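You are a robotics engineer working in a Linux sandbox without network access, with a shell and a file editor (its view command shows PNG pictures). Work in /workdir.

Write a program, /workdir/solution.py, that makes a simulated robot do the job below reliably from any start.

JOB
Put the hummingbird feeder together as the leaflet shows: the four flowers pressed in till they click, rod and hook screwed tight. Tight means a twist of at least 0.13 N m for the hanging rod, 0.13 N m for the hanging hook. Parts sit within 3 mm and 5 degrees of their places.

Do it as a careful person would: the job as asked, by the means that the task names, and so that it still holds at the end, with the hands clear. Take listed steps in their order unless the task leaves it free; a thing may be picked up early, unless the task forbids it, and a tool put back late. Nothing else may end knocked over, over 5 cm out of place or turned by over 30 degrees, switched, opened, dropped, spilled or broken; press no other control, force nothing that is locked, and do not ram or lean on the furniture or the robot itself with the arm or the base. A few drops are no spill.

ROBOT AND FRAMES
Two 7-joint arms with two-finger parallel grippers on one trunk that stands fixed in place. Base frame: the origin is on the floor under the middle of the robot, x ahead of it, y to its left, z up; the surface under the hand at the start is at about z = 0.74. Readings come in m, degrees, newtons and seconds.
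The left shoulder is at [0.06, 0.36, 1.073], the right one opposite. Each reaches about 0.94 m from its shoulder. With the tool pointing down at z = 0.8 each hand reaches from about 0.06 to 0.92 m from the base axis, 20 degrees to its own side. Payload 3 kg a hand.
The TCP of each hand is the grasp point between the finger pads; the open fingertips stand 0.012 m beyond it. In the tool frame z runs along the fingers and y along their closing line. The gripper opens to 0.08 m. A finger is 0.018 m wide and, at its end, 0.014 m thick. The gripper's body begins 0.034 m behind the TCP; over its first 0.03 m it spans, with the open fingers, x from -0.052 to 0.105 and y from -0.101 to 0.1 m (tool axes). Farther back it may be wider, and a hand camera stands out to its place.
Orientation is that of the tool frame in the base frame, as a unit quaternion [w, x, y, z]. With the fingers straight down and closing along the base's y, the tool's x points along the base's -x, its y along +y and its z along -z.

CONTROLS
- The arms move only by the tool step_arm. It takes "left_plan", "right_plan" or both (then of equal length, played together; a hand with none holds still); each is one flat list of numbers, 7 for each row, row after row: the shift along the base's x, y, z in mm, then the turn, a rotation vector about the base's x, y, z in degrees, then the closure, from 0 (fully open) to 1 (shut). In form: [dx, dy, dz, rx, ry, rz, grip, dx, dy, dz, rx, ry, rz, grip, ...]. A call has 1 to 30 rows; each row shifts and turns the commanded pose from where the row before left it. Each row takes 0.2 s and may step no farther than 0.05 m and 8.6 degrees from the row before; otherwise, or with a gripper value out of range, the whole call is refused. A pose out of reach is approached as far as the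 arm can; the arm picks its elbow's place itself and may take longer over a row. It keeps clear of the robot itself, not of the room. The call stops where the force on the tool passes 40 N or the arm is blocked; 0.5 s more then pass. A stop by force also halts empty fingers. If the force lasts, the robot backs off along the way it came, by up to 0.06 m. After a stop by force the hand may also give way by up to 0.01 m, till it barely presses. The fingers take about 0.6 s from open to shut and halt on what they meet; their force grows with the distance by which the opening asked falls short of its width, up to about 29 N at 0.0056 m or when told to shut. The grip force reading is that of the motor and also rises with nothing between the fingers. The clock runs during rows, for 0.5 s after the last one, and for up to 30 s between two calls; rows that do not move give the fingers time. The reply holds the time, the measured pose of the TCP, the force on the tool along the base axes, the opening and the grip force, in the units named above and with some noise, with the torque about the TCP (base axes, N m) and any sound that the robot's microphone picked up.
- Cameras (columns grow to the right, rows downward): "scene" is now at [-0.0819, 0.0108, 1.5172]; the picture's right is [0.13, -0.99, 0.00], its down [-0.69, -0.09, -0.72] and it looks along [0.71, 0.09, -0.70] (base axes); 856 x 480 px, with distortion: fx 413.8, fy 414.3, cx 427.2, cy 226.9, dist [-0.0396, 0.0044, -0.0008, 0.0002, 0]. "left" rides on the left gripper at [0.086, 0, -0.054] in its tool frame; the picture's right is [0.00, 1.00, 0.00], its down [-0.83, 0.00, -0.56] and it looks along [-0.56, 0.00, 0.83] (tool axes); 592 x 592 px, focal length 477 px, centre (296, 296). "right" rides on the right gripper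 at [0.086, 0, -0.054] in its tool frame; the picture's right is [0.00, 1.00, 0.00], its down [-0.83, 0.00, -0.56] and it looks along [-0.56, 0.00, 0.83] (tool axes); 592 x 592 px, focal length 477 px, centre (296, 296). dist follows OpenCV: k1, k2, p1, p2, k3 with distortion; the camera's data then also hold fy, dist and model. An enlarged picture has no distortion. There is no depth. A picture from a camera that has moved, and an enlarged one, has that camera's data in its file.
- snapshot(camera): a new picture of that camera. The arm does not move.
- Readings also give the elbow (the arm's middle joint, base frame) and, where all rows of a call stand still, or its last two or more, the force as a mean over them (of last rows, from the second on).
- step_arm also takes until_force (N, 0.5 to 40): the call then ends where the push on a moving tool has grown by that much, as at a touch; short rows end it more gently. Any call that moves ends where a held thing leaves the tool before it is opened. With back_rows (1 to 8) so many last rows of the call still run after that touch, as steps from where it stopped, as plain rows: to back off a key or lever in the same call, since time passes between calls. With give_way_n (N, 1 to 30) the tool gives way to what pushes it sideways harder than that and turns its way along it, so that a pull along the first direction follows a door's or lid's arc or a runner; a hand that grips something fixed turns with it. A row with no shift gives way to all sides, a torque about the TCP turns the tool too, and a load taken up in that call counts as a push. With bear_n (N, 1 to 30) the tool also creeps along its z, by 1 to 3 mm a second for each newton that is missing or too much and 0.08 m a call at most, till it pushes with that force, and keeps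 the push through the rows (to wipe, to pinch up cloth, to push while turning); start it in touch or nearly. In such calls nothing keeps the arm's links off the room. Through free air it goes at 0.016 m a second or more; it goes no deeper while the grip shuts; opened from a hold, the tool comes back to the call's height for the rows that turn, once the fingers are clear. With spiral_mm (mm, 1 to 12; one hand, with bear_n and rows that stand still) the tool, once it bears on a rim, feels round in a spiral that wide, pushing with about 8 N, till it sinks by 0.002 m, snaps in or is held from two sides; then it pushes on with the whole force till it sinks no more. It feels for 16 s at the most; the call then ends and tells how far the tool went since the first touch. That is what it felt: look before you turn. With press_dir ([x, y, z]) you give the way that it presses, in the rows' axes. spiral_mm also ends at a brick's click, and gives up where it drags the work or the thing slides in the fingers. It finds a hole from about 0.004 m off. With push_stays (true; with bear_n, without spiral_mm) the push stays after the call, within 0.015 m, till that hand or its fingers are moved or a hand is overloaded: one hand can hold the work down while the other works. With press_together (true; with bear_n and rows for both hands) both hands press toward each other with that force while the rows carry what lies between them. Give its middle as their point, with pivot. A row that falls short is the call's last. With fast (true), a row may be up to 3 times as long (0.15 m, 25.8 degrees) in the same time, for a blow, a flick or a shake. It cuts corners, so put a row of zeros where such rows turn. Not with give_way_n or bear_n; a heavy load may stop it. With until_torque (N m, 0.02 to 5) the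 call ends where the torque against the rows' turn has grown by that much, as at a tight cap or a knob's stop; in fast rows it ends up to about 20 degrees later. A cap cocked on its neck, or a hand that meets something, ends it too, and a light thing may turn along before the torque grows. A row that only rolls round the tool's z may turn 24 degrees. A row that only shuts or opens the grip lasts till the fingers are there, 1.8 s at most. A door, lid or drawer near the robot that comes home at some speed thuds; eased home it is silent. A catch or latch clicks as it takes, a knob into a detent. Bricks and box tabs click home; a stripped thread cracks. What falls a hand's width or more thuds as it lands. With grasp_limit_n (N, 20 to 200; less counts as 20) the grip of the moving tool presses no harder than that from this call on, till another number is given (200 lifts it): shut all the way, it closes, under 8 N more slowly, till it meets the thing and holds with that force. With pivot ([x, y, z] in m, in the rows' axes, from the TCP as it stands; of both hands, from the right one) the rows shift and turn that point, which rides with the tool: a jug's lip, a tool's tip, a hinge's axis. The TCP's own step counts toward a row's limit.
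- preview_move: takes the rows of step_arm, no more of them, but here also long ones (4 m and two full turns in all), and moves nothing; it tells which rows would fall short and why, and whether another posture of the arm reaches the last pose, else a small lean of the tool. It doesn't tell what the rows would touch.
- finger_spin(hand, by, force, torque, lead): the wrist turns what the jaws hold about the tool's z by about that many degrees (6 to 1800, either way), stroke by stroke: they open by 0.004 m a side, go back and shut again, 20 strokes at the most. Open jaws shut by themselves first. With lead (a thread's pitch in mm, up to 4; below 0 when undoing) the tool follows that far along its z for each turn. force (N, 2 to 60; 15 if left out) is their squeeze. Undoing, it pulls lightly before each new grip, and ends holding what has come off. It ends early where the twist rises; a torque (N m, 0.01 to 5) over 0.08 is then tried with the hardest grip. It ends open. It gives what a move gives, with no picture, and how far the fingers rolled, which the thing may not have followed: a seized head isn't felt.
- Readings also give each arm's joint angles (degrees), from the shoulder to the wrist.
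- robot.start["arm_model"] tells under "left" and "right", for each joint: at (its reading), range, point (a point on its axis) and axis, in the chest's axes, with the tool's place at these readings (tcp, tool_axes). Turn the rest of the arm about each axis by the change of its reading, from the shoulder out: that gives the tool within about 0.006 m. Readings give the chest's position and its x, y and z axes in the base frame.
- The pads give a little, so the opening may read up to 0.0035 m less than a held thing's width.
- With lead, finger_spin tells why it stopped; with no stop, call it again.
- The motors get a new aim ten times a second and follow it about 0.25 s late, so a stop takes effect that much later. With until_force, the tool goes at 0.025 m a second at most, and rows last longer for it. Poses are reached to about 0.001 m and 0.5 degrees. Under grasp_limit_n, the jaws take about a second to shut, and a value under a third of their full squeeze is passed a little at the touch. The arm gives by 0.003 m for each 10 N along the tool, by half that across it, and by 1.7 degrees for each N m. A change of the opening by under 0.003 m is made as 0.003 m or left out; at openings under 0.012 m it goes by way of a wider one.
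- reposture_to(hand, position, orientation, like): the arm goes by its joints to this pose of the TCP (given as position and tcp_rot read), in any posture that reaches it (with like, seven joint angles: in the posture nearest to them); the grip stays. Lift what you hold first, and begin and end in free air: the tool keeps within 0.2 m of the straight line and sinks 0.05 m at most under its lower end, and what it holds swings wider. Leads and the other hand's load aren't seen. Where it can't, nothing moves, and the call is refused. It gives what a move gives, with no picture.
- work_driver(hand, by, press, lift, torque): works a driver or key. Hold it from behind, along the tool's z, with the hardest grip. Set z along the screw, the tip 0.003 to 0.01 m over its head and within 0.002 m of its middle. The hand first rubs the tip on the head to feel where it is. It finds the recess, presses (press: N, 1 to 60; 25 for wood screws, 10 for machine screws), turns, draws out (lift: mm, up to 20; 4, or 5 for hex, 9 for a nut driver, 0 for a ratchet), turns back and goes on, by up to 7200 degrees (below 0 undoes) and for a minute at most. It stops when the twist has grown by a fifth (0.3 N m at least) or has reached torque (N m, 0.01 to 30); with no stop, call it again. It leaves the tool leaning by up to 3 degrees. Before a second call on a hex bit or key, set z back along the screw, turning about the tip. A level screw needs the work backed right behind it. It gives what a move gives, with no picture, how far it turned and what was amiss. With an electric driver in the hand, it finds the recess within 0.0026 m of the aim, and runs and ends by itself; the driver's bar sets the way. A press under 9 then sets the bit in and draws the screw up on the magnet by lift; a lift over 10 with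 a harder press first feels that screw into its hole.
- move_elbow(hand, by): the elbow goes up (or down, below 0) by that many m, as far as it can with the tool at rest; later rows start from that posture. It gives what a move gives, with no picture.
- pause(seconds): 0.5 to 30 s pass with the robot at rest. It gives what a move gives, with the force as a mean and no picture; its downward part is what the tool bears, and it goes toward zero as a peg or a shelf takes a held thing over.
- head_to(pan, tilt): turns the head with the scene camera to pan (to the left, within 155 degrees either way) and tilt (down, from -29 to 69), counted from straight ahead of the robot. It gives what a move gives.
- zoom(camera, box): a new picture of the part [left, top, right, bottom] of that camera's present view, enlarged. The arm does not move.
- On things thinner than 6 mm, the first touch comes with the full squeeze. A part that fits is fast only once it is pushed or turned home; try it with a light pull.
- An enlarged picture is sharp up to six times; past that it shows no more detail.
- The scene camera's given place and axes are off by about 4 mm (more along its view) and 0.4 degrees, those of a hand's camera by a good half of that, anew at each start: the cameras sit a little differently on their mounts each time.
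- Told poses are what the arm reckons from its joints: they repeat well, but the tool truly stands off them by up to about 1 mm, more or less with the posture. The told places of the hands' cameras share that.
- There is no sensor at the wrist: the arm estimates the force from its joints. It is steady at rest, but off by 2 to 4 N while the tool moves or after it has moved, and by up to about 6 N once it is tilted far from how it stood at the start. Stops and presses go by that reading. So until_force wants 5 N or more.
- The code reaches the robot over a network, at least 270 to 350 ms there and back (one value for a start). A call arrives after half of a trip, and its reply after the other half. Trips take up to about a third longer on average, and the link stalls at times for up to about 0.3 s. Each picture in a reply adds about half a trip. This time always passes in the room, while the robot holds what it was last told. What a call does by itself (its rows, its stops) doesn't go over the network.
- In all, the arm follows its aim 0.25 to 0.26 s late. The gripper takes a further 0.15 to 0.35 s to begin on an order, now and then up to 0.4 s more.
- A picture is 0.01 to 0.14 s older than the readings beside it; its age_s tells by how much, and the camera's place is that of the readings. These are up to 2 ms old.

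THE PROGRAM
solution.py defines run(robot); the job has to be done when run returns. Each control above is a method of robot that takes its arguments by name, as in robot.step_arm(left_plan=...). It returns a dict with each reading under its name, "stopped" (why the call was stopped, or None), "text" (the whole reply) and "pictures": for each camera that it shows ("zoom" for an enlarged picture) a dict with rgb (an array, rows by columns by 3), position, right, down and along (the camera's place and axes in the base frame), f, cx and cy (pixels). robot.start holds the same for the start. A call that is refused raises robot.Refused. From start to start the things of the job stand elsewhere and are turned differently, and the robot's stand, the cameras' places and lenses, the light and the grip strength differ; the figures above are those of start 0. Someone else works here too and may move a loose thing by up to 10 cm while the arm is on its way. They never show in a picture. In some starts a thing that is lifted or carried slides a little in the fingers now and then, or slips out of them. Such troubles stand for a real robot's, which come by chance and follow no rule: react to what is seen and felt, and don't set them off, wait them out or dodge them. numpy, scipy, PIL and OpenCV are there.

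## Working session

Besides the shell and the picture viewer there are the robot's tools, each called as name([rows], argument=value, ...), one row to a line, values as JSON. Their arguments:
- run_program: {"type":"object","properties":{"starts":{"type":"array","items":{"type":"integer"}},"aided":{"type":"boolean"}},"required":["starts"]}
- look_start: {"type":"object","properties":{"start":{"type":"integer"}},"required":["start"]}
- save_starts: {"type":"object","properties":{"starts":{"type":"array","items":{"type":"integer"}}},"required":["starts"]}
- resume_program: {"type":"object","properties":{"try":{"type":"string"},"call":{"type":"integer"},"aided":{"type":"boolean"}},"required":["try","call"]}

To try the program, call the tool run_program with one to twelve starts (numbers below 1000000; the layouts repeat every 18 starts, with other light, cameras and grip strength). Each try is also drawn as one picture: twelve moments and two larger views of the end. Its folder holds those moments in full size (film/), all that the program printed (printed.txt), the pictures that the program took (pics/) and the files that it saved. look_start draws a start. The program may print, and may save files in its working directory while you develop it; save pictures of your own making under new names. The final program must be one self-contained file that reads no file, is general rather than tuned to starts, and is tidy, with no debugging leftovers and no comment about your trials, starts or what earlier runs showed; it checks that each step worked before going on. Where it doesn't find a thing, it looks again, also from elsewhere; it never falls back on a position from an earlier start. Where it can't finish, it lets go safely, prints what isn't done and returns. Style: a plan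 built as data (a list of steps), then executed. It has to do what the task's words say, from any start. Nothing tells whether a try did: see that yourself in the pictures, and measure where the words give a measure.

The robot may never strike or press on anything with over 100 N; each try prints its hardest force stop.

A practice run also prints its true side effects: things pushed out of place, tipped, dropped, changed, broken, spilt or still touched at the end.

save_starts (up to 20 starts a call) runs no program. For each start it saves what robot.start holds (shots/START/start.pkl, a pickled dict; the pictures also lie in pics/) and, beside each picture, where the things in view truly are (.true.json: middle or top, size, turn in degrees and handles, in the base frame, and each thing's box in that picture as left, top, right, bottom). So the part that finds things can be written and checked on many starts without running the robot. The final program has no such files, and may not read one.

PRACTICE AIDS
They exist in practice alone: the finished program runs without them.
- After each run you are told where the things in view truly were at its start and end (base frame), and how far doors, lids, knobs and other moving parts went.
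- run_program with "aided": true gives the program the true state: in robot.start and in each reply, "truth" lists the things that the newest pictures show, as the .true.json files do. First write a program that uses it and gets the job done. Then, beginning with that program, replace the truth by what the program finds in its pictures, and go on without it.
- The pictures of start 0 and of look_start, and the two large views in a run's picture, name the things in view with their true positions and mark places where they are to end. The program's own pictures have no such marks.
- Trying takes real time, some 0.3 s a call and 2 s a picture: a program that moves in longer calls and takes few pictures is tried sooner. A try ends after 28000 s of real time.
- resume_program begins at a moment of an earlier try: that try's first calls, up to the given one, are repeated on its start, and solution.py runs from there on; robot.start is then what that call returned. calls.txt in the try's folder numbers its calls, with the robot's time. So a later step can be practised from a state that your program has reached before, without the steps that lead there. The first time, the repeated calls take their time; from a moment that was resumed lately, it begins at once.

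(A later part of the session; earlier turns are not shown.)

```bash
cd /workdir; cat dev/p4*.py dev/p5*.py
```

```text
# ---------------------------------------------------------------- arms

ELBOW_UP = np.array([0., 15., 0., 110., 0., 65., -45.])


class Arm:
    """Kinematics of one arm, for whole batches of postures (degrees)."""

    def __init__(self, model, chest):
        self.at = np.array(model["at"], float)
        self.low, self.high = np.array(model["range"], float).T
        self.points = np.array(model["point"], float) + chest
        self.ways = unit(np.array(model["axis"], float))
        self.tool = pose(model["tcp"] + chest, Rot.from_matrix(np.transpose(model["tool_axes"])).as_matrix())

    def forward(self, q):
        """The tool's poses, and a point and the axis of every joint."""
        angles = np.radians(np.atleast_2d(q) - self.at)
        n = len(angles)
        R, t = np.tile(np.eye(3), (n, 1, 1)), np.zeros((n, 3))
        points, ways = np.zeros((n, 7, 3)), np.zeros((n, 7, 3))
        for j in range(7):
            points[:, j], ways[:, j] = R @ self.points[j] + t, R @ self.ways[j]
            k, a = skew(self.ways[j]), angles[:, j, None, None]
            R = R @ (np.eye(3) + np.sin(a) * k + (1 - np.cos(a)) * (k @ k))
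            t = points[:, j] - R @ self.points[j]
        return pose(t, R) @ self.tool, points, ways

    def solve(self, goals, seed, style=None):
        """Postures near the seeds or the style that reach the goals, and their room to the joint limits (below 0: none)."""
        goals = np.reshape(goals, (-1, 4, 4))
        q = np.array(np.broadcast_to(seed, (len(goals), 7)), float)
        weight = np.array([1, 1, 1, .3, .3, .3])
        for rest in range(8 if style is None else 45, -1, -1):
            tool, points, ways = self.forward(q)
            shift, spin = difference(tool, goals)
            error = np.hstack([shift, np.radians(spin)]) * weight
            J = np.swapaxes(np.concatenate([np.cross(ways, place(tool)[:, None] - points), ways], 2) * weight, 1, 2)
            Jt = np.swapaxes(J, 1, 2)
            back = Jt @ np.linalg.inv(J @ Jt + 2e-4 * np.eye(6))
            step = np.degrees(back @ error[..., None])[..., 0]
            if rest > 8:
                wish = (style - q) * [.02, 0, .08, 0, .05, 0, 0] + 0.5 * (np.clip(q, self.low + 25, self.high - 25) - q)
                step += wish - (back @ (J @ wish[..., None]))[..., 0]
            step *= np.minimum(1, 15 / (np.abs(step).max(1, keepdims=True) + 1e-9))
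            q = np.clip(q + step, self.low + 1, self.high - 1)
        room = np.minimum(np.minimum(q - self.low, self.high - q).min(1), np.minimum(q[:, 3] - 25, q[:, 5] - 8))
        return q, np.where(norm(error) < 1.5 * MM, room, -1.)

    def postures(self, goals):
        """A posture with the elbow up for every goal, and its room."""
        goals = np.reshape(goals, (-1, 4, 4))
        best, room = np.tile(ELBOW_UP, (len(goals), 1)), np.full(len(goals), -1.)
        for roll in (-45., -150., 60.):
            todo = np.flatnonzero(room < 20)
            if len(todo):
                q, new = self.solve(goals[todo], np.r_[ELBOW_UP[:6], roll], ELBOW_UP)
                better = new > room[todo]
                best[todo[better]], room[todo[better]] = q[better], new[better]
        return best, room

    def spare(self, q):
        """How far the wrist can still turn the tool clockwise."""
        return self.high[6] - q[6] if self.ways[6] @ axis(self.tool) > 0 else q[6] - self.low[6]

    def balls(self, q):
        """For every posture, balls (centre, radius) that cover upper arm, elbow, forearm and wrist."""
        _, p, way = self.forward(q)
        forearm = way[:, 4] * np.sign(np.sum(way[:, 4] * (p[:, 3] - p[:, 5]), 1, keepdims=True))
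        parts = [*((p[:, 0] + share * (p[:, 2] - p[:, 0]), .07) for share in (.4, .7, 1)),
                 *((p[:, 5] + forearm * length, .075) for length in (.08, .15, .22, .29, .36)),
                 *((p[:, 3] + way[:, 3] * side, .065) for side in (-.06, .06)),
                 *((p[:, 5] + way[:, 5] * side, .058) for side in (-.07, 0, .07))]
        return np.stack([balls(centres, radius) for centres, radius in parts], 1)


def balls(centres, radius):
    return np.c_[centres, np.full(len(centres), radius)]


def box(x, y, z):
    """Centre and half size of a box given by its spans in mm."""
    spans = np.array([x, y, z], float) * MM
    return spans.mean(1), np.abs(spans[:, 1] - spans[:, 0]) / 2


def box_around(points):
    return box(*np.c_[points.min(0), points.max(0)] / MM)


def gripper_boxes(opening, shut=None):
    """The gripper in its tool frame: pads, shanks, body, camera, wrist; with `shut`, all that it sweeps in closing so far."""
    inner, outer = np.array([opening if shut is None else shut, opening]) / MM / 2
    return [*(box((-9, 9), (s * inner, s * (outer + 14)), (-6, 12)) for s in (-1, 1)),
            *(box((-11, 11), (s * (inner + 7), s * (outer + 26)), (-34, -6)) for s in (-1, 1)),
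            box((-23, 23), (-103, 103), (-60, -34)), box((-33, 33), (-105, 105), (-110, -55)),
            box((-53, -25), (-19, 19), (-86, -45)), box((70, 110), (-17, 17), (-84, -44)),
            box((25, 80), (-8, 8), (-105, -68)), box((-48, 48), (-48, 48), (-250, -100)),
            box((-48, 48), (-95, 95), (-160, -105))]


def box_points(boxes, spacing=1.):
    """Points on the faces of boxes; at the widest spacing, their corners."""
    found = []
    for centre, half in boxes:
        shares = grid(*(np.linspace(-1, 1, int(2 * h / spacing) + 2) for h in half)).reshape(-1, 3)
        found.append(centre + half * shares[np.abs(shares).max(1) == 1])
    return np.vstack(found)


def box_gaps(poses, boxes, obstacles):
    """For every pose of a tool, the least distance from its boxes to any of the balls."""
    gaps = np.ones(len(poses))
    radii = np.float32(obstacles[:, 3])
    for first in range(0, len(poses) if len(obstacles) else 0, 40):
        batch = slice(first, first + 40)
        local = np.ascontiguousarray(np.moveaxis(carry(inverse(poses[batch]), obstacles[:, :3]), -1, 0), np.float32)
        nearest = np.inf
        for centre, half in boxes:
            squares = sum(np.maximum(np.abs(along - float(c)) - float(h), 0) ** 2 for along, c, h in zip(local, centre, half))
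            nearest = np.minimum(nearest, squares)
        gaps[batch] = (np.sqrt(nearest) - radii).min(1)
    return gaps


def ball_gaps(sets, obstacles):
    """For every set of balls, its least distance to the obstacles."""
    return np.array([(cdist(own[:, :3], obstacles[:, :3]) - own[:, 3:] - obstacles[:, 3]).min() for own in sets])


# ---------------------------------------------------------------- hands

CAMERA = pose([0.086, 0, -0.054], turn(Y, -34.15) @ turn(UP, 90))
FOCAL, PIXELS = 476.7, 592
WIDE = 0.08
STILL = (np.zeros(3), np.zeros(3))


def tool(azimuth, tilt=0.):
    """The tool pointing down with its camera toward an azimuth, then tilted so that the camera rises."""
    return turn(UP, np.add(azimuth, 180)) @ turn(Y, tilt) @ DOWN


def backed(T, by):
    return shifted(T, -axis(T) * by)


class Link:
    """The robot, its latest readings and what it has heard."""

    def __init__(self, robot):
        self.robot, self.state, self.heard = robot, dict(robot.start), ""

    def call(self, control, **arguments):
        try:
            reply = getattr(self.robot, control)(**arguments)
        except self.robot.Refused as refusal:
            raise Refusal(f"{control} was refused: {refusal}") from refusal
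        self.state.update(reply)
        self.heard += "".join(line for line in reply["text"].splitlines() if "heard" in line)
        return reply


class Hand:
    """One arm with its gripper, its camera and the thing that it holds."""

    def __init__(self, link, name):
        self.link, self.name, self.side = link, name, 1 if name == "left" else -1
        self.arm = Arm(link.state["arm_model"][name], np.array(link.state["chest position"]))
        self.mount, self.calibrated, self.balance = CAMERA, False, None
        self.closure = 1 - min(self.opening, WIDE) / WIDE
        self.load = self.hold = self.seat = self.taken = None

    def read(self, what):
        return np.array(self.link.state[f"{self.name}_{what}"], float)

    @property
    def pose(self):
        w, *xyz = self.read("tcp_rot")
        return pose(self.read("position"), Rot.from_quat([*xyz, w]).as_matrix())

    @property
    def joints(self):
        return self.read("joint angles")

    @property
    def opening(self):
        return float(self.read("opening"))

    @property
    def spare(self):
        return self.arm.spare(self.joints)

    @property
    def azimuth(self):
        return heading(axes(self.pose) @ X)

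    def boxes(self):
        """The gripper and its load, in the tool frame."""
        load = [box_around(carry(self.seat, self.load.shape.corners))] if self.load else []
        return gripper_boxes(self.opening) + load

    def shell(self):
        """The gripper and its load as an obstacle."""
        return balls(carry(self.pose, box_points(self.boxes(), 0.014)), 2 * MM)

    def links(self):
        return self.arm.balls(self.joints)[0]

    def screens(self):
        return [(self.pose @ pose(centre), half + 0.5 * MM) for centre, half in gripper_boxes(self.opening)]

    def follow(self, reply):
        """Keeps the load's pose up to date, and notices its loss."""
        if self.load:
            if self.opening < self.hold.least or "left the tool" in str(reply["stopped"]):
                lost, self.load = self.load, None
                raise Trouble(f"the {lost.shape.name} slipped out of the {self.name} hand")
            self.load.pose = self.pose @ self.seat
        return reply

    def rows(self, rows, **options):
        """Plays rows of (shift in m, turn in degrees) with the grip as it is."""
        for first in range(0, len(rows), 30):
            plan = [float(v) for shift, spin in rows[first:first + 30] for v in (*(shift / MM), *spin, self.closure)]
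            reply = self.follow(self.link.call("step_arm", **{f"{self.name}_plan": plan}, **options))
            if reply["stopped"]:
                break
        return reply

    def step(self, shift, spin=(0, 0, 0), pace=0.025, **options):
        """A straight move; `pace` is the longest row."""
        count = int(max(1, np.ceil(norm(shift) / pace), np.ceil(norm(spin) / 7)))
        return self.rows([(np.divide(shift, count), np.divide(spin, count))] * count + [STILL] * 2, **options)

    def move(self, T, **options):
        return self.step(*difference(self.pose, T), **options)

    def settle(self, T):
        """Moves to a pose in free air and trims what is left."""
        for _ in range(2):
            shift, spin = difference(self.pose, T)
            if (norm(shift) > 0.3 * MM or norm(spin) > 0.5) and self.step(shift, spin)["stopped"]:
                raise Trouble(f"the {self.name} hand met something on its way")

    def roll(self, degrees, about=None, first=None, **options):
        """Turns about the tool's axis or the vertical through a point (below 0: clockwise from above), after a first shift."""
        count = int(np.ceil(abs(degrees) / (23 if about is None else 8))) or 1
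        arm = 0 * X if about is None else place(self.pose) - about
        shifts = np.diff(turn(UP, np.linspace(0, degrees, count + 1)) @ arm, axis=0)
        way = UP if about is not None else -axis(self.pose)
        lead = [] if first is None else [(first, 0 * X), STILL]
        return self.rows(lead + [(shift, way * degrees / count) for shift in shifts] + [STILL], **options)

    def repose(self, T, q):
        x, y, z, w = Rot.from_matrix(axes(T)).as_quat()
        reply = self.follow(self.link.call("reposture_to", hand=self.name, position=place(T).tolist(),
                                           orientation=[float(v) for v in (w, x, y, z)], like=[float(v) for v in q]))
        if reply["stopped"]:
            raise Trouble(f"the {self.name} arm was stopped: {reply['stopped']}")

    def jaws(self, opening):
        self.load = None
        closure = float(np.clip(1 - opening / WIDE, 0, 1))
        if closure != self.closure:
            self.closure = closure
            self.rows([STILL])

    def take(self, thing, hold, grip):
        """Shuts the jaws on a thing, which they bring to their middle."""
        self.jaws(0)
        if not hold.least < self.opening < hold.width + 3 * MM:
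            raise Trouble(f"the {self.name} hand shut to {self.opening / MM:.1f} mm on the {thing.shape.name}")
        seat = inverse(self.pose) @ thing.pose
        self.load, self.hold, self.taken = thing, hold, axes(thing.pose)
        self.seat = shifted(seat, -Y * carry(seat, place(grip))[1])

    def look(self, centre=None, radius=None):
        """A picture; with a centre, enlarged to show that much around it."""
        camera = self.pose @ self.mount
        if centre is None:
            picture = self.link.call("snapshot", camera=self.name)["pictures"][self.name]
        else:
            local = carry(inverse(camera), centre)
            half = np.clip(FOCAL * radius * norm(local) / local[2] ** 2, 50, PIXELS / 2)
            middle = np.clip(PIXELS / 2 + FOCAL * local[:2] / local[2], half, PIXELS - half)
            corners = [int(round(v)) for v in (*(middle - half), *(middle + half))]
            picture = self.link.call("zoom", camera=self.name, box=corners)["pictures"]["zoom"]
        return View(picture, camera, self.screens()[:4], 1 if self.balance is None else self.balance)

    def nudged(self, T):
        """A pose, and that pose shifted a little to each side of the camera's view."""
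        return [shifted(T, axes(self.pose @ self.mount) @ way * 4 * MM) for way in (0 * X, X, -X, Y, -Y)]

    def calibrate(self):
        """Finds how the camera sits on the gripper from the edges of the finger pads."""
        view, pads = self.look(), pads_shape(self.opening)
        view.screens = []
        best = max((fit(pads, T, [view], (5, 5, 5, .15, .15, .2)) for T in self.nudged(self.pose)), key=lambda found: found.score)
        if best.score > 0.6:
            self.mount, self.calibrated = inverse(best.pose) @ view.camera, True

    def balance_colours(self):
        """Takes the camera's colour cast from a picture that the table fills."""
        picture = cv2.blur(self.look().rgb[:400], (5, 5)) + 1
        self.balance = TABLE_HUE / np.median((picture / picture[..., 1:2]).reshape(-1, 3), 0)
```

```bash
cd /workdir; cat dev/p6*.py dev/p7*.py
```

```text
# ---------------------------------------------------------------- the table and what is on it

PARTS = (DISH, COVER, FLOWER, FLOWER, FLOWER, FLOWER, ROD, MOAT, HOOK)
SURE = 0.45
BACK = grid(np.arange(0.89, 1.06, 0.005), np.arange(-0.5, 0.7, 0.005), [TABLE])[:, :, 0]


class Scene:
    """The board, the loose parts, and the parts that have become the feeder."""

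    def __init__(self, edge):
        self.board, self.loose, self.feeder, self.unseen = None, [], [], []
        self.near, self.bare = edge, np.zeros(BACK.shape[:2], bool)

    @property
    def things(self):
        return [thing for thing in (self.board, *self.loose, *self.feeder) if thing]

    def besides(self, *things):
        return [thing for thing in self.things if thing not in things]

    def mounted(self, shape):
        return [thing for thing in self.feeder if thing.shape is shape]

    def missing(self, held=()):
        shapes = [BOARD, *PARTS]
        for thing in (*self.things, *held):
            shapes.remove(thing.shape)
        return shapes

    def add(self, thing):
        """Notes a thing; one seen at about the height of the table or of the board's floor rests right on it."""
        gap = min(thing.cloud[:, 2].min() - np.array([TABLE, TABLE + 8 * MM]), key=abs)
        thing.pose = shifted(thing.pose, -UP * gap * (abs(gap) < 3.3 * MM))
        if thing.shape is BOARD:
            self.board = thing
        else:
            self.loose.append(thing)

    def note_bare(self, views):
        """Notes where the table behind the parts shows bare; elsewhere something may stand on it."""
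        for view in views:
            colour = view.sample(cv2.blur(view.rgb, (5, 5)), view.project(BACK)) + 4
            table = norm(np.log(colour / colour[..., 1:2] / TABLE_HUE)) < 0.24
            spots = BACK.reshape(-1, 3)
            seen = ~view.hidden(spots)
            parts = view.among(self.things, None, BACK.mean((0, 1))).hidden(spots, behind=0) & seen
            self.bare |= ndimage.median_filter((seen & table.ravel() | parts).reshape(table.shape), 5)

    def shift_feeder(self, part, T):
        """Slides and turns the whole feeder on the table so that one of its parts gets to a pose."""
        change = upright(pose([*place(T)[:2], place(part.pose)[2]], axes(T))) @ inverse(part.pose)
        for thing in self.feeder:
            thing.pose = change @ thing.pose

    def obstacles(self, focus=None, but=None):
        """The things as balls: coarse ones, and fine ones round a point."""
        found = [balls(np.array([[0, 0, -9.]]), 0)]
        for thing in self.besides(but) + self.unseen:
            coarse = carry(thing.pose, thing.shape.sparse)
            if focus is not None:
                fine = thing.cloud
                found.append(balls(fine[norm(fine - focus) < 0.06], 0))
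                coarse = coarse[np.abs(norm(coarse - focus) - 0.18) < 0.125]
            found.append(balls(coarse, 2 * MM))
        found = np.vstack(found)
        return found[np.abs(found[:, 2] - TABLE) > 2 * MM]

    def room(self, poses, boxes):
        """How far a tool stays above the table, and short of whatever stands behind the parts."""
        x, y, z = np.moveaxis(carry(poses, box_points(boxes, 0.08)), -1, 0)
        free = ndimage.minimum_filter(np.cumprod(self.bare, 0).sum(0), 9)
        far = np.interp(y, BACK[0, :, 1], BACK[0, 0, 0] + 0.005 * free)
        return np.minimum(z - TABLE, far + 0.3 * (z - TABLE) - x).min(-1)

    def free_spots(self, radius, ys, but=None):
        """Spots on the near part of the table, and how far a round thing would stand from all others there."""
        spots = grid(np.arange(self.near + 0.1, 0.7, 0.01), ys, [TABLE]).reshape(-1, 3)
        gaps = [cdist(spots[:, :2], carry(thing.pose, thing.shape.sparse)[:, :2]).min(1) + 0.035 * (thing.shape is COVER)
                for thing in self.besides(but)]
        return spots, np.min(gaps, 0) - radius

    def find_big(self, shape, views, centre, floor=TABLE, doubt=STANDING):
        found = best_fit(shape, flat_guesses(shape, views, centre, floor), views, doubt, reaches=COARSE, slack=1.5)
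        return found.pose if found.score > (0.38 if shape is BOARD else 0.55) else None

    def find_cover(self, views, centre):
        """The cover's pose, on the table or else on top of something."""
        found = self.find_big(COVER, views, centre)
        for height in (0.028, 0.012, 0.044):
            if found is None:
                found = self.find_big(COVER, views, centre, TABLE + height, FREE)
        return found

    def feeder_spin(self, views, most, load=None):
        """By how much the cover has turned, at the most by so many degrees, from where its spokes and flowers show."""
        cover, flowers = self.mounted(COVER)[0], self.mounted(FLOWER)
        spins = np.arange(-most, most, 0.5)
        frames, merit = cover.pose @ pose(R=turn(UP, spins)), -np.abs(spins) / 1000
        spokes = [np.vstack(around(np.linspace((81, y, 10.7), (89, y, 14.9), 5) @ turn(UP, 45).T, 4)) for y in (0, -4.5, 4.5)]
        petals, beyond = (np.vstack([circle(radius, 13.5, n=18) for radius in radii]) for radii in ((4, 10, 13), (19, 21)))
        for view in views:
            view = view.among({*self.besides(cover, *flowers, *self.mounted(DISH)), load} - {None}, None, cover.middle)
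            middle, *sides = (view.shows("red", carry(frames, points * MM)) for points in spokes)
            merit += np.nansum(middle - np.maximum(*sides), 1) / 10
            for port in PORTS:
                inner, outer = (np.nansum(view.shows("yellow", carry(frames, (port + points) * MM)), 1) / len(points)
                                for points in (petals, beyond))
                filled = any(norm(place(flower.pose) - carry(cover.pose, port * MM)) < 0.01 for flower in flowers)
                merit += inner - outer if filled else -inner
        return spins[np.argmax(merit)]

    def turn_feeder(self, views, most, load=None):
        """Takes up the turn that the feeder shows, and returns it."""
        cover, spin = self.mounted(COVER)[0], self.feeder_spin(views, most, load)
        self.shift_feeder(cover, cover.pose @ pose(R=turn(UP, spin)))
        return spin

# ---------------------------------------------------------------- choosing grips, postures and paths

class Hold:
    """Grips on one section of a part, as poses of the TCP in the part's frame, and what they are good for.

    From a grip the part can be mounted, or passed to the other hand, or only be shifted to a better spot.
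    """

    def __init__(self, use, width, play, grips, costs):
        self.use, self.grips, self.costs = use, grips, costs
        self.width, self.opening, self.least = width * MM, (width + play) * MM, max(width - 4.5, 1.5) * MM
        self.boxes = gripper_boxes(self.opening, self.width)


def across(use, width, play, level, tilts, below=False, spins=range(0, 360, 15), backs=(0, 2, 4), cost=0):
    """The jaws close across the part's axis; the fingers reach to `level` on it, from above or from below (mm)."""
    tilt, spin, back = grid(tilts, spins, backs).reshape(-1, 3).T
    R, side = turn(Y, tilt) @ DOWN, np.where(tilt < 0, -1, 1)
    corner = np.outer(side * np.interp(np.abs(tilt), [0, 20, 45, 70, 90], [9, 4.5, 0.5, -4, -8]), X)
    offset = np.einsum("nij,nj->ni", R, np.c_[-9 * side, 0 * side, 12 + back])
    grips = pose(UP * level * MM, turn(UP, spin) @ turn(X, 180 * below)) @ pose((corner - offset) * MM, R)
    return Hold(use, width, play, grips, cost + 0.25 * back + (use == "mount") * (tilt / 55) ** 2)


def through_loop():
    """One finger dips into the hook's loop, and the jaws pinch the wire."""
    bearing, face, flip, tilt, lean, depth = grid(range(-50, 161, 10), (-90, 90), (90, 270), (-20, -10, 0, 10, 20),
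                                                  (-12, 0, 12), (2, 3, 4)).reshape(-1, 6).T
    wires = pose(UP * 43 * MM, turn(Y, -bearing)) @ pose(X * 13.2 * MM, turn(X, face) @ turn(UP, flip))
    grips = wires @ pose(R=turn(Y, tilt) @ turn(X, lean)) @ pose(np.outer(depth - 12, UP) * MM)
    return Hold("shift", 7.6, 5.4, grips, 0.4 * (4.5 - depth) ** 2 + (tilt / 15) ** 2 + (lean / 12) ** 2)


def end_to_end():
    """The jaws close on the hook's foot and on the top of its loop."""
    spin, flip, lean, depth = grid(range(0, 360, 10), (90, 270), (-8, -4, 0, 4, 8), (2, 3.5, 5)).reshape(-1, 4).T
    grips = pose(UP * 30 * MM, turn(UP, spin) @ turn(Y, 90) @ turn(UP, flip) @ turn(X, lean))
    return Hold("shift", 60, 7, grips @ pose(np.outer(12 - depth, UP) * MM, DOWN), 5 - depth / 2)


HOLDS = {
    DISH: [across("mount", 13.5, 16, 35.5, range(-30, 31, 10), backs=[0])],
    COVER: [across("mount", 29, 16, 15.5, range(-20, 21, 10), backs=[0])],
    FLOWER: [across("mount", 16, 8, 14.5, range(-30, 51, 10)),
             across("pass", 8.8, 8, 7.1, range(-60, 91, 10), below=True, backs=(0, 2)),
             across("shift", 16, 8, 14.5, (-90, -75, -60, -45, 60, 75, 90))],
    ROD: [across("mount", 20.7, 10, 86, [0], backs=[0]), across("pass", 5.4, 11, 38, (-90, -80, -70, -60)),
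          across("shift", 20.7, 10, 80, (-30, -20, -10, 10, 20, 30, 40), backs=[0]),
          across("shift", 20.7, 10, 76, (-90, 90))],
    MOAT: [across("mount", 49.5, 10, 7, range(-30, 41, 10)), across("pass", 49.5, 10, 18, range(-40, 91, 10), below=True)],
    HOOK: [across("mount", 4, 12, 41.5, [0], spins=(0, 180), backs=[0]),
           across("pass", 21.8, 7, 0, (-90, -85), spins=range(0, 360, 10), backs=(0, 2, 4, 5)),
           across("pass", 21.8, 7, 14, (60, 70, 80), below=True, spins=range(0, 360, 10)),
           across("pass", 21.8, 7, 8, (70, 80, 90), below=True, spins=range(0, 360, 6), cost=1.5),
           across("shift", 4, 12, 41.5, (-30, -15, 15, 30), spins=(0, 180), backs=[0]), through_loop(), end_to_end()],
}
TURNING = (HOLDS[ROD][0], HOLDS[HOOK][0])
DETOURS = {"mount": 0, "pass": 3, "shift": 9}
APPROACH = 0.05
Option = namedtuple("Option", "cost index pose posture")
Pickup = namedtuple("Pickup", "cost hand thing hold grip use posture")
Meeting = namedtuple("Meeting", "cost giver taker hold grip")


def tightness(gaps, ample=6 * MM):
    """What it costs to pass that close to something."""
    return np.where(gaps > ample / 8, 6 * np.maximum(1 - gaps / ample, 0) ** 2, np.inf)


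def raised(T, height):
    return shifted(T, np.multiply.outer(np.maximum(height - place(T)[..., 2], 0), UP))


def spun(poses, step=15):
    """The poses, each turned in steps about the vertical through it."""
    poses = np.reshape(poses, (-1, 1, 4, 4))
    return pose(place(poses), turn(UP, np.arange(0, 360, step)) @ axes(poses)).reshape(-1, 4, 4)


class Planner:
    """Picks the cheapest of many candidate poses; moves nothing."""

    def __init__(self, scene, hands):
        self.scene, self.hands, self.misses = scene, hands, Counter()

    def other(self, hand):
        return self.hands[hand is self.hands[0]]

    def clearance(self, poses, costs, boxes, obstacles, ample=6 * MM):
        """The costs of the poses, with their nearness to the table and to the obstacles added."""
        costs = costs + tightness(self.scene.room(poses, boxes) * 1.5, ample)
        possible = np.isfinite(costs)
        costs[possible] += tightness(box_gaps(poses[possible], boxes, obstacles), ample)
        return costs

    def options(self, hand, poses, costs, links=None, shell=None):
        """The poses that the arm reaches, clear of another arm's links and shell; the cheapest first."""
        stretch = norm(place(backed(poses, 0.207)) - hand.arm.points[0])
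        order = np.argsort(costs + np.maximum(stretch - 0.7, 0) * 20 + (stretch > 0.81) * 1e3)[:120]
        order = order[np.isfinite(costs[order])]
        if not len(order):
            return []
        q, room = hand.arm.postures(poses[order])
        total = costs[order] + np.where(room > 3, 25 / (np.abs(room) + 3), np.inf)
        if links is not None:
            gaps = ball_gaps(hand.arm.balls(q), np.vstack([links, shell]))
            total += tightness(np.minimum(gaps, box_gaps(poses[order], hand.boxes(), links)) - 0.02, 0.05)
        return [Option(total[i], order[i], poses[order[i]], q[i]) for i in np.argsort(total) if np.isfinite(total[i])]

    def pickups(self, thing):
        """The best few ways for either hand to take a loose thing."""
        obstacles, own, found = self.scene.obstacles(thing.middle, but=thing), balls(thinned(thing.cloud, 3 * MM), 0), []
        for hold in HOLDS[thing.shape]:
            poses = thing.pose @ hold.grips
            slant = angle(axis(poses), -UP)
            costs = self.clearance(poses, np.where(slant < 78, hold.costs + (slant / 70) ** 2, np.inf), hold.boxes, obstacles)
            for moved, boxes, others in ((shifted(poses, UP * 0.02), hold.boxes, obstacles), (poses, hold.boxes[2:], own)):
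                costs[np.isinf(self.clearance(moved, costs, boxes, others))] = np.inf
            costs += DETOURS[hold.use] + 3 * self.misses[hold]
            for hand in self.hands:
                found += [Pickup(best.cost, hand, thing, hold, hold.grips[best.index], hold.use, best.posture)
                          for best in self.options(hand, poses, costs)[:12:4]]
        return found

    def pickup(self, things, seats):
        """The cheapest way to take one of the things; a grip from which it can't go on serves to shift it."""
        best = None
        for way in sorted((way for thing in things for way in self.pickups(thing)), key=lambda way: way.cost):
            if best and way.cost > best.cost - 1:
                break
            onward = (self.delivery(way.hand, way.hold, inverse(way.grip), seats) if way.use == "mount" else
                      self.meeting(way.hand, way.thing.shape, way.hold, inverse(way.grip)) if way.use == "pass" else None)
            way = (way._replace(cost=way.cost + onward.cost) if onward else
                   way._replace(cost=way.cost + 2 + DETOURS["shift"] - DETOURS[way.use], use="shift"))
            best = min(best or way, way, key=lambda way: way.cost)
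        return best

    def delivery(self, hand, hold, seat, seats):
        """The best pose of the tool for setting its load onto one of the seats; its camera looks toward the other hand."""
        poses = spun(seats) @ inverse(seat)
        costs = self.clearance(poses, 0.4 * (1 - hand.side * axes(poses)[:, 1, 0]), hold.boxes,
                               self.scene.obstacles(place(seats).mean(0)))
        return min(self.options(hand, poses, costs), default=None,
                   key=lambda option: option.cost + (hold in TURNING) * max(240 - hand.arm.spare(option.posture), 0) / 25)

    def meeting(self, giver, shape, given, seat):
        """Poses in which the other hand can take the giver's load by its final hold."""
        taker, hold = self.other(giver), HOLDS[shape][0]
        fingers = balls(carry(inverse(seat), box_points(given.boxes, 5 * MM)), 0)
        grips = hold.grips[hold.costs < 0.01]
        beside = tightness(box_gaps(grips, hold.boxes, fingers) - 3 * MM, 8 * MM)
        if np.isinf(beside).all():
            return None
        azimuth, slant, spin, y, z = grid(taker.side * np.array([50, 90, 130]), (10, 40, 70, 100), range(0, 360, 30),
                                          (-0.15, -0.03), (0.9, 0.97, 1.04)).reshape(-1, 5).T
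        parts = pose(np.c_[0 * y + self.scene.near + 0.18, y, z], turn(UP, azimuth) @ turn(Y, slant) @ turn(UP, spin))
        obstacles, poses = self.scene.obstacles()[::3], parts @ inverse(seat)
        costs = (z - 0.9) * 6 + (angle(axis(poses), -giver.side * Y - UP) / 60) ** 2 + (slant / 110) ** 2
        costs[np.argsort(costs)[400:]] = np.inf
        costs = self.clearance(poses, costs, given.boxes, obstacles, 0.06)
        found = []
        for offer in self.options(giver, poses, costs)[:24:2]:
            takes = parts[offer.index] @ grips
            shell = balls(carry(offer.pose, box_points(given.boxes, 0.03)), 0)
            costs = self.clearance(takes, beside, hold.boxes, obstacles, 0.06)
            for take in self.options(taker, takes, costs, giver.arm.balls(offer.posture)[0], shell)[:1]:
                found.append(Meeting(offer.cost + take.cost, offer, take, hold, grips[take.index]))
        return min(found, key=lambda meeting: meeting.cost, default=None)

    def lookout(self, worker, points):
        """A pose from which the other hand's camera sees the points past the worker, across the worker's own view."""
        watcher, focus = self.other(worker), points.mean(0)
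        azimuth, elevation, distance = grid(range(0, 360, 15), (18, 26, 36), (0.27, 0.34)).reshape(-1, 3).T
        R = tool(azimuth, elevation - 44)
        eyes = focus + turn(UP, azimuth) @ turn(Y, -elevation) @ X * distance[:, None]
        poses = np.concatenate([[watcher.pose], pose(eyes - R @ place(CAMERA), R)])
        costs = self.clearance(poses, 0, gripper_boxes(WIDE), np.vstack([self.scene.obstacles()[::2], worker.shell()]), 0.07)
        screens, own = worker.screens()[4:], place(worker.pose @ CAMERA) - focus
        for i in np.flatnonzero(np.isfinite(costs)):
            camera = poses[i] @ CAMERA
            way = place(camera) - focus
            hidden = np.any([blocked(place(camera), points, *screen) for screen in screens], 0)
            costs[i] += (12 * hidden.mean() + ((angle(way, own) - 95) / 35) ** 2 + (angle(axis(camera), -way) / 22) ** 4
                         + 5 * norm(way) + ((angle(way, UP) - 62) / 15) ** 2 + 0.7 * (i > 0))
        return next(iter(self.options(watcher, poses, costs, worker.links(), worker.shell())), None)

    def route(self, hand, goal, posture):
        """Poses and postures by which the arm gets to the goal: straight up, across by its joints, straight down."""
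        other, boxes = self.other(hand), hand.boxes()
        things, arm = self.scene.obstacles(but=hand.load), np.vstack([other.links(), other.shell()[::2]])
        for height in (0, 0.86, 0.92, 0.98, 1.05):
            ends = raised(np.array([hand.pose, goal]), height)
            q, room = hand.arm.solve(ends, [hand.joints, posture])
            if room[1] < 0:
                continue
            path = np.vstack([np.linspace(hand.joints, q[0], 5), np.linspace(*q, 35), np.linspace(q[1], posture, 5)])
            poses = hand.arm.forward(path)[0]
            way = np.r_[0, np.cumsum(norm(np.diff(carry(poses, box_points(boxes)), axis=0)).max(1))]
            gaps = np.minimum(box_gaps(poses, boxes, things), self.scene.room(poses, boxes))
            need = np.minimum(np.minimum(gaps[0] + 0.1 * way, gaps[-1] + 0.1 * (way[-1] - way)), 0.035) - 2 * MM
            apart = np.minimum(box_gaps(poses, boxes, arm), ball_gaps(hand.arm.balls(path), arm))
            if np.all(gaps >= need) and apart.min() > min(apart[0] - 2 * MM, 0.02):
                return ends, q
```

```bash
cd /workdir; sed -n 1,270p dev/p8*.py
```

```text
# ---------------------------------------------------------------- doing the work

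SWEEPS = [((0.73, 0.28), (130, -130)), ((0.73, -0.1), (130, -130)), ((0.62, 0.08), (130, -130)),
          ((0.68, -0.22), (150, -100)), ((0.74, 0.1), (115, -155)), ((0.64, -0.08), (115, -155)), ((0.66, 0.32), (115, -155))]
HOVER = 0.014
LOOSE = 0.045
POKES = [0 * X, 0 * X, *around(X * 1.2 * MM, 5), *around(X * 2.2 * MM, 7)]
# Pushes on a screw (N). The feeder's friction on the table holds about 0.012 N m of twist for each newton.
LIGHT, FIRM, HARD = 7, 16, 23


class Builder:
    """The skills of the two hands."""

    def __init__(self, robot):
        self.link = Link(robot)
        self.hands = [Hand(self.link, name) for name in HANDS]
        self.scene = Scene(near_edge(robot.start["pictures"]["scene"]))
        self.planner = Planner(self.scene, self.hands)
        self.other = self.planner.other

    # ------------------------------------------------------------ getting about

    def travel(self, hand, goal, posture=None, yielding=True):
        """Takes a hand to a pose in free air; if the other arm is in the way, that is parked first."""
        q, room = hand.arm.postures(goal) if posture is None else hand.arm.solve(goal, posture)
        if room[0] < 0:
            raise Trouble(f"a pose is out of the {hand.name} hand's reach")
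        if norm(np.r_[difference(hand.pose, goal)] / np.repeat([2 * MM, 1], 3)) < 1:
            return
        route = self.planner.route(hand, goal, q[0])
        if not route and yielding:
            self.park(self.other(hand), False)
            route = self.planner.route(hand, goal, q[0])
        if not route and norm(place(goal) - place(self.parking(hand))) > 0.01:
            self.park(hand, False)
            route = self.planner.route(hand, goal, q[0])
        if not route:
            raise Trouble(f"there is no free way for the {hand.name} arm")
        (start, end), postures = route
        if norm(place(start) - place(hand.pose)) > 3 * MM:
            hand.move(start, pace=0.035)
        try:
            hand.repose(end, postures[1])
        except Refusal:
            for between in np.linspace(*postures, 4)[1:]:
                hand.repose(hand.arm.forward(between)[0][0], between)
        if norm(place(goal) - place(end)) > 3 * MM and hand.move(goal)["stopped"]:
            raise Trouble(f"the {hand.name} hand met something on its way")

    def parking(self, hand):
        return pose([0.45, hand.side * 0.45, 1.02], DOWN)

    def park(self, hand, yielding=True):
        self.travel(hand, self.parking(hand), yielding=yielding)

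    def withdraw(self, hand, opening):
        hand.jaws(opening)
        hand.move(backed(hand.pose, APPROACH))

    # ------------------------------------------------------------ finding things

    def overlook(self, centre, azimuths):
        """Two pictures of the table round a centre, from two sides."""
        pairs = sorted(zip(self.hands, azimuths), key=lambda pair: pair[0].side * (place(pair[0].pose)[1] - centre[1]))
        for first, (hand, azimuth) in zip((True, False), pairs):
            if not hand.load:
                hand.jaws(WIDE)
            self.travel(hand, pose(centre + turn(UP, azimuth) @ [0.2, 0, 0.375], tool(azimuth)), yielding=first)
        for hand in self.hands:
            if not hand.calibrated and not hand.load:
                hand.calibrate()
            if hand.balance is None:
                hand.balance_colours()
        return [hand.look() for hand in self.hands]

    def sweeps(self, feeder_first):
        """Centres and azimuths from which to overlook the table."""
        scene = self.scene
        sweeps = SWEEPS[1:] + SWEEPS[:1] if scene.mounted(COVER) else SWEEPS
        if feeder_first and scene.feeder:
            sweeps = [(np.maximum(place(scene.feeder[0].pose)[:2], (0.6, -1)), (130, -130)), *sweeps]
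        return [(np.array([*centre, TABLE]), azimuths) for centre, azimuths in sweeps]

    def survey(self, step, feeder_first=True):
        """Finds the feeder, the board and all loose parts anew, from further places till none is missing."""
        scene = self.scene
        scene.unseen, scene.board, scene.loose = scene.besides(*scene.feeder), None, []
        for centre, azimuths in self.sweeps(feeder_first):
            try:
                views = self.overlook(centre, azimuths)
            except Trouble:
                continue
            if self.find_feeder(views, centre) and feeder_first:
                self.find_on_seats(step)
            for shape in {DISH, COVER, BOARD}.intersection(scene.missing()):
                found = scene.find_cover(views, centre) if shape is COVER else scene.find_big(shape, views, centre)
                if found is not None and abs(place(found)[1] - centre[1]) < 0.24:
                    scene.add(Thing(shape, found))
            if scene.board or centre[1] < 0.2:
                self.find_small(views, centre)
            scene.note_bare(views)
            if not scene.missing():
                break
        scene.unseen = []

    def close_ups(self, point, radius, colour):
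        return [hand.look(point, radius).among(self.scene.things, colour, point) for hand in self.hands]

    def find_on_seats(self, step):
        """Looks whether the step's part already stands on one of its seats."""
        shape = step.shape
        for seat in self.seats(step):
            if shape in self.scene.missing() and all(norm(place(seat) - place(t.pose)) > 0.01 for t in self.scene.loose):
                views = self.close_ups(carry(seat, shape.middle), shape.radius + 0.02, shape.colour)
                starts = [seat @ pose(UP * lift * MM, turn(UP, spin)) for lift in (0, 5) for spin in range(0, shape.repeat or 1, 20)]
                found = best_fit(shape, starts, views, (3, 3, 4, 3, 3, 20))
                if found.score > 0.55 and in_view(shape, found):
                    self.scene.add(Thing(shape, found.pose))

    def find_small(self, views, centre):
        """Looks closely at every lump of a missing part's colour."""
        scene = self.scene
        for colour in ("yellow", "red"):
            tried = []
            while shapes := {shape for shape in scene.missing() if shape.colour == colour and shape is not COVER}:
                middles = [(lump.min(0) + lump.max(0)) / 2 for lump in lumps(colour, views, centre, scene.things)]
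                point = next((p for p in middles if all(norm(p - q) > 0.015 for q in tried)), None)
                if point is None:
                    break
                tried.append(point)
                thing = recognise(shapes, self.close_ups(point, max(shape.radius for shape in shapes) + 0.025, colour), point)
                if thing and all(norm(thing.middle - known.middle) > 0.01 for known in scene.things if known.shape is thing.shape):
                    scene.add(thing)

    def find_feeder(self, views, centre, load=None):
        """Takes up the feeder's place and turn from pictures in which it may have moved; tells whether it showed."""
        scene = self.scene
        if not scene.feeder:
            return False
        base = (scene.mounted(COVER) or scene.feeder)[0]
        found = scene.find_big(base.shape, views, centre, place(base.pose)[2])
        if found is None:
            return False
        scene.shift_feeder(base, pose(place(found), axes(base.pose)))
        if base.shape is COVER:
            scene.turn_feeder(views, 180, load)
        return True

    def sight(self, hand, thing, doubt, starts=None):
        """Brings a thing's pose up to date from the hand's own camera, close by."""
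        view = hand.look(thing.middle, thing.shape.radius + 0.012)
        view = view.among(self.scene.besides(thing), thing.shape.colour, thing.middle)
        found = best_fit(thing.shape, starts or hand.nudged(thing.pose), [view], doubt, slack=0.05)
        if found.score < SURE:
            raise Trouble(f"the {thing.shape.name} is not where it should be")
        thing.pose = found.pose

    def sight_load(self, hand):
        """Finds how the load sits in the fingers, in which it may have slid or swung."""
        moves = [pose(np.array([x, 0, z]) * MM, turn(Y, spin)) for x, z, spin in
                 ((0, 0, 0), (0, 0, 15), (0, 0, -15), (0, 5, 0), (4, 0, 0), (-4, 0, 0), (0, 3, 35), (0, 3, -35))]
        self.sight(hand, hand.load, (2, 2, 2, 10, 10, 10), [hand.pose @ move @ hand.seat for move in moves])
        hand.seat = inverse(hand.pose) @ hand.load.pose

    def compare(self, hand, part, base):
        """Fits a part and the base that it goes on in pictures of both hands; returns their fits."""
        watcher, scene = self.other(hand), self.scene
        views = [hand.look(), watcher.look(carry(part.pose, UP * 5 * MM), max(part.shape.radius, 0.05) + 0.01)]
        views[1].screens += hand.screens()
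        things, doubts = (part, base), ((3, 3, 3, 8, 8, 8), (4, 4, 1, 0.3, 0.3, 4))
        for reaches in ((6, 5, 4, 3, 2), (2, 1.5, 1, 0.7, 0.7)):
            sets = [[view.among([t for t in {*scene.things, part} if t is not thing], thing.shape.colour, part.middle)
                     for view in views] for thing in things]
            fits = fit_together([t.shape for t in things], [t.pose for t in things], sets, doubts, reaches, (0.05, 2.5))
            if reaches[0] > 2:
                part.pose, views = fits[0].pose, fits[0].views
                scene.shift_feeder(base, fits[1].pose)
                if base.shape is COVER:
                    scene.turn_feeder(views, 45, part)
        return fits

    # ------------------------------------------------------------ taking and passing parts

    def close_in(self, hand, thing, hold, grip):
        """Goes from the approach pose onto a thing, with a last look at it, and shuts the jaws."""
        self.sight(hand, thing, (3, 3, 2, 3, 3, 3))
        goal = thing.pose @ grip
        hand.settle(backed(goal, 0.03))
        hand.move(goal, until_force=7)
        if norm(place(goal) - place(hand.pose)) > 3 * MM:
            hand.move(goal, until_force=7)
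        try:
            if norm(place(goal) - place(hand.pose)) > 3 * MM:
                raise Trouble(f"the {hand.name} hand met something short of the {thing.shape.name}")
            hand.take(thing, hold, grip)
        except Trouble:
            self.planner.misses[hold] += 1
            raise

    def grasp(self, things, step):
        """Takes hold of one of the things where it lies; returns how."""
        way = self.planner.pickup(things, self.seats(step))
        if way is None:
            raise Trouble(f"no {step.shape.name} is in sight and within reach")
        way.hand.jaws(way.hold.opening)
        self.travel(way.hand, backed(way.thing.pose @ way.grip, APPROACH), way.posture)
        self.close_in(way.hand, way.thing, way.hold, way.grip)
        self.scene.loose.remove(way.thing)
        return way

    def fetch(self, step):
        """Gets a loose part of the step's shape into a hand that can mount it; returns that hand."""
        for _ in range(3):
            way = self.grasp([thing for thing in self.scene.loose if thing.shape is step.shape], step)
            way.hand.step(UP * 0.05, pace=0.008)
            if step.base:
                self.sight_load(way.hand)
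            if way.use != "shift":
                return way.hand if way.use == "mount" else self.hand_over(way.hand)
            self.put_down(way.hand)
            self.survey(step, feeder_first=False)
        raise Trouble(f"the {step.shape.name} offers no grip by which to mount it")

    def hand_over(self, giver):
        taker, thing = self.other(giver), giver.load
        meeting = self.planner.meeting(giver, thing.shape, giver.hold, giver.seat)
        if meeting is None:
            raise Trouble(f"the hands cannot meet to pass the {thing.shape.name}")
        self.travel(giver, meeting.giver.pose, meeting.giver.posture)
        taker.jaws(meeting.hold.opening)
        self.travel(taker, backed(meeting.taker.pose, APPROACH), meeting.taker.posture, yielding=False)
        self.sight_load(giver)
        self.close_in(taker, Thing(thing.shape, thing.pose), meeting.hold, meeting.grip)
        self.withdraw(giver, giver.hold.opening)
        return taker

    def put_down(self, hand):
        """Sets the load on a free spot of the table: upright if the grip allows, else as it lay before."""
        thing, hold, scene = hand.load, hand.hold, self.scene
        spots, gaps = scene.free_spots(thing.shape.radius, np.arange(-0.24, 0.3, 0.02))
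        spot = spots[np.argmax(np.minimum(gaps, 0.09) - 0.1 * norm(spots[:, :2] - [0.65, 0]))]
        for rest, drop in ((axes(upright(thing.pose)), 0), (hand.taken, 0), (hand.taken, 0.004), (hand.taken, 0.015)):
            poses = spun(pose(spot + UP * (drop - (thing.shape.corners @ rest.T)[:, 2].min()), rest)) @ inverse(hand.seat)
            options = self.planner.options(hand, poses, self.planner.clearance(poses, 0, hold.boxes, scene.obstacles(spot)))
            if options:
                self.travel(hand, shifted(options[0].pose, UP * 0.02), options[0].posture)
                hand.step(-UP * 0.021, until_force=6)
                scene.loose.append(thing)
                return self.withdraw(hand, hold.opening)
        raise Trouble(f"there is no place to put the {thing.shape.name} down")

    def recover(self):
        """Frees both hands, from whatever state they are in."""
        for hand in sorted(self.hands, key=lambda hand: hand.load is not None):
            if hand.load in self.scene.feeder or hand.load and all(h.load for h in self.hands):
                self.withdraw(hand, hand.hold.opening)
            elif hand.load:
                hand.step(UP * 0.04)
            elif box_gaps(hand.pose[None], hand.boxes(), np.vstack([self.scene.obstacles(), self.other(hand).shell()]))[0] < 0.02:
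                self.withdraw(hand, hand.opening + 8 * MM if hand.closure < 1 or hand.opening > MM else 0)
        for hand in self.hands:
            if hand.load:
                self.put_down(hand)

    # ------------------------------------------------------------ mounting parts

    def seats(self, step):
        """The poses in which the step's part may end."""
        scene = self.scene
```

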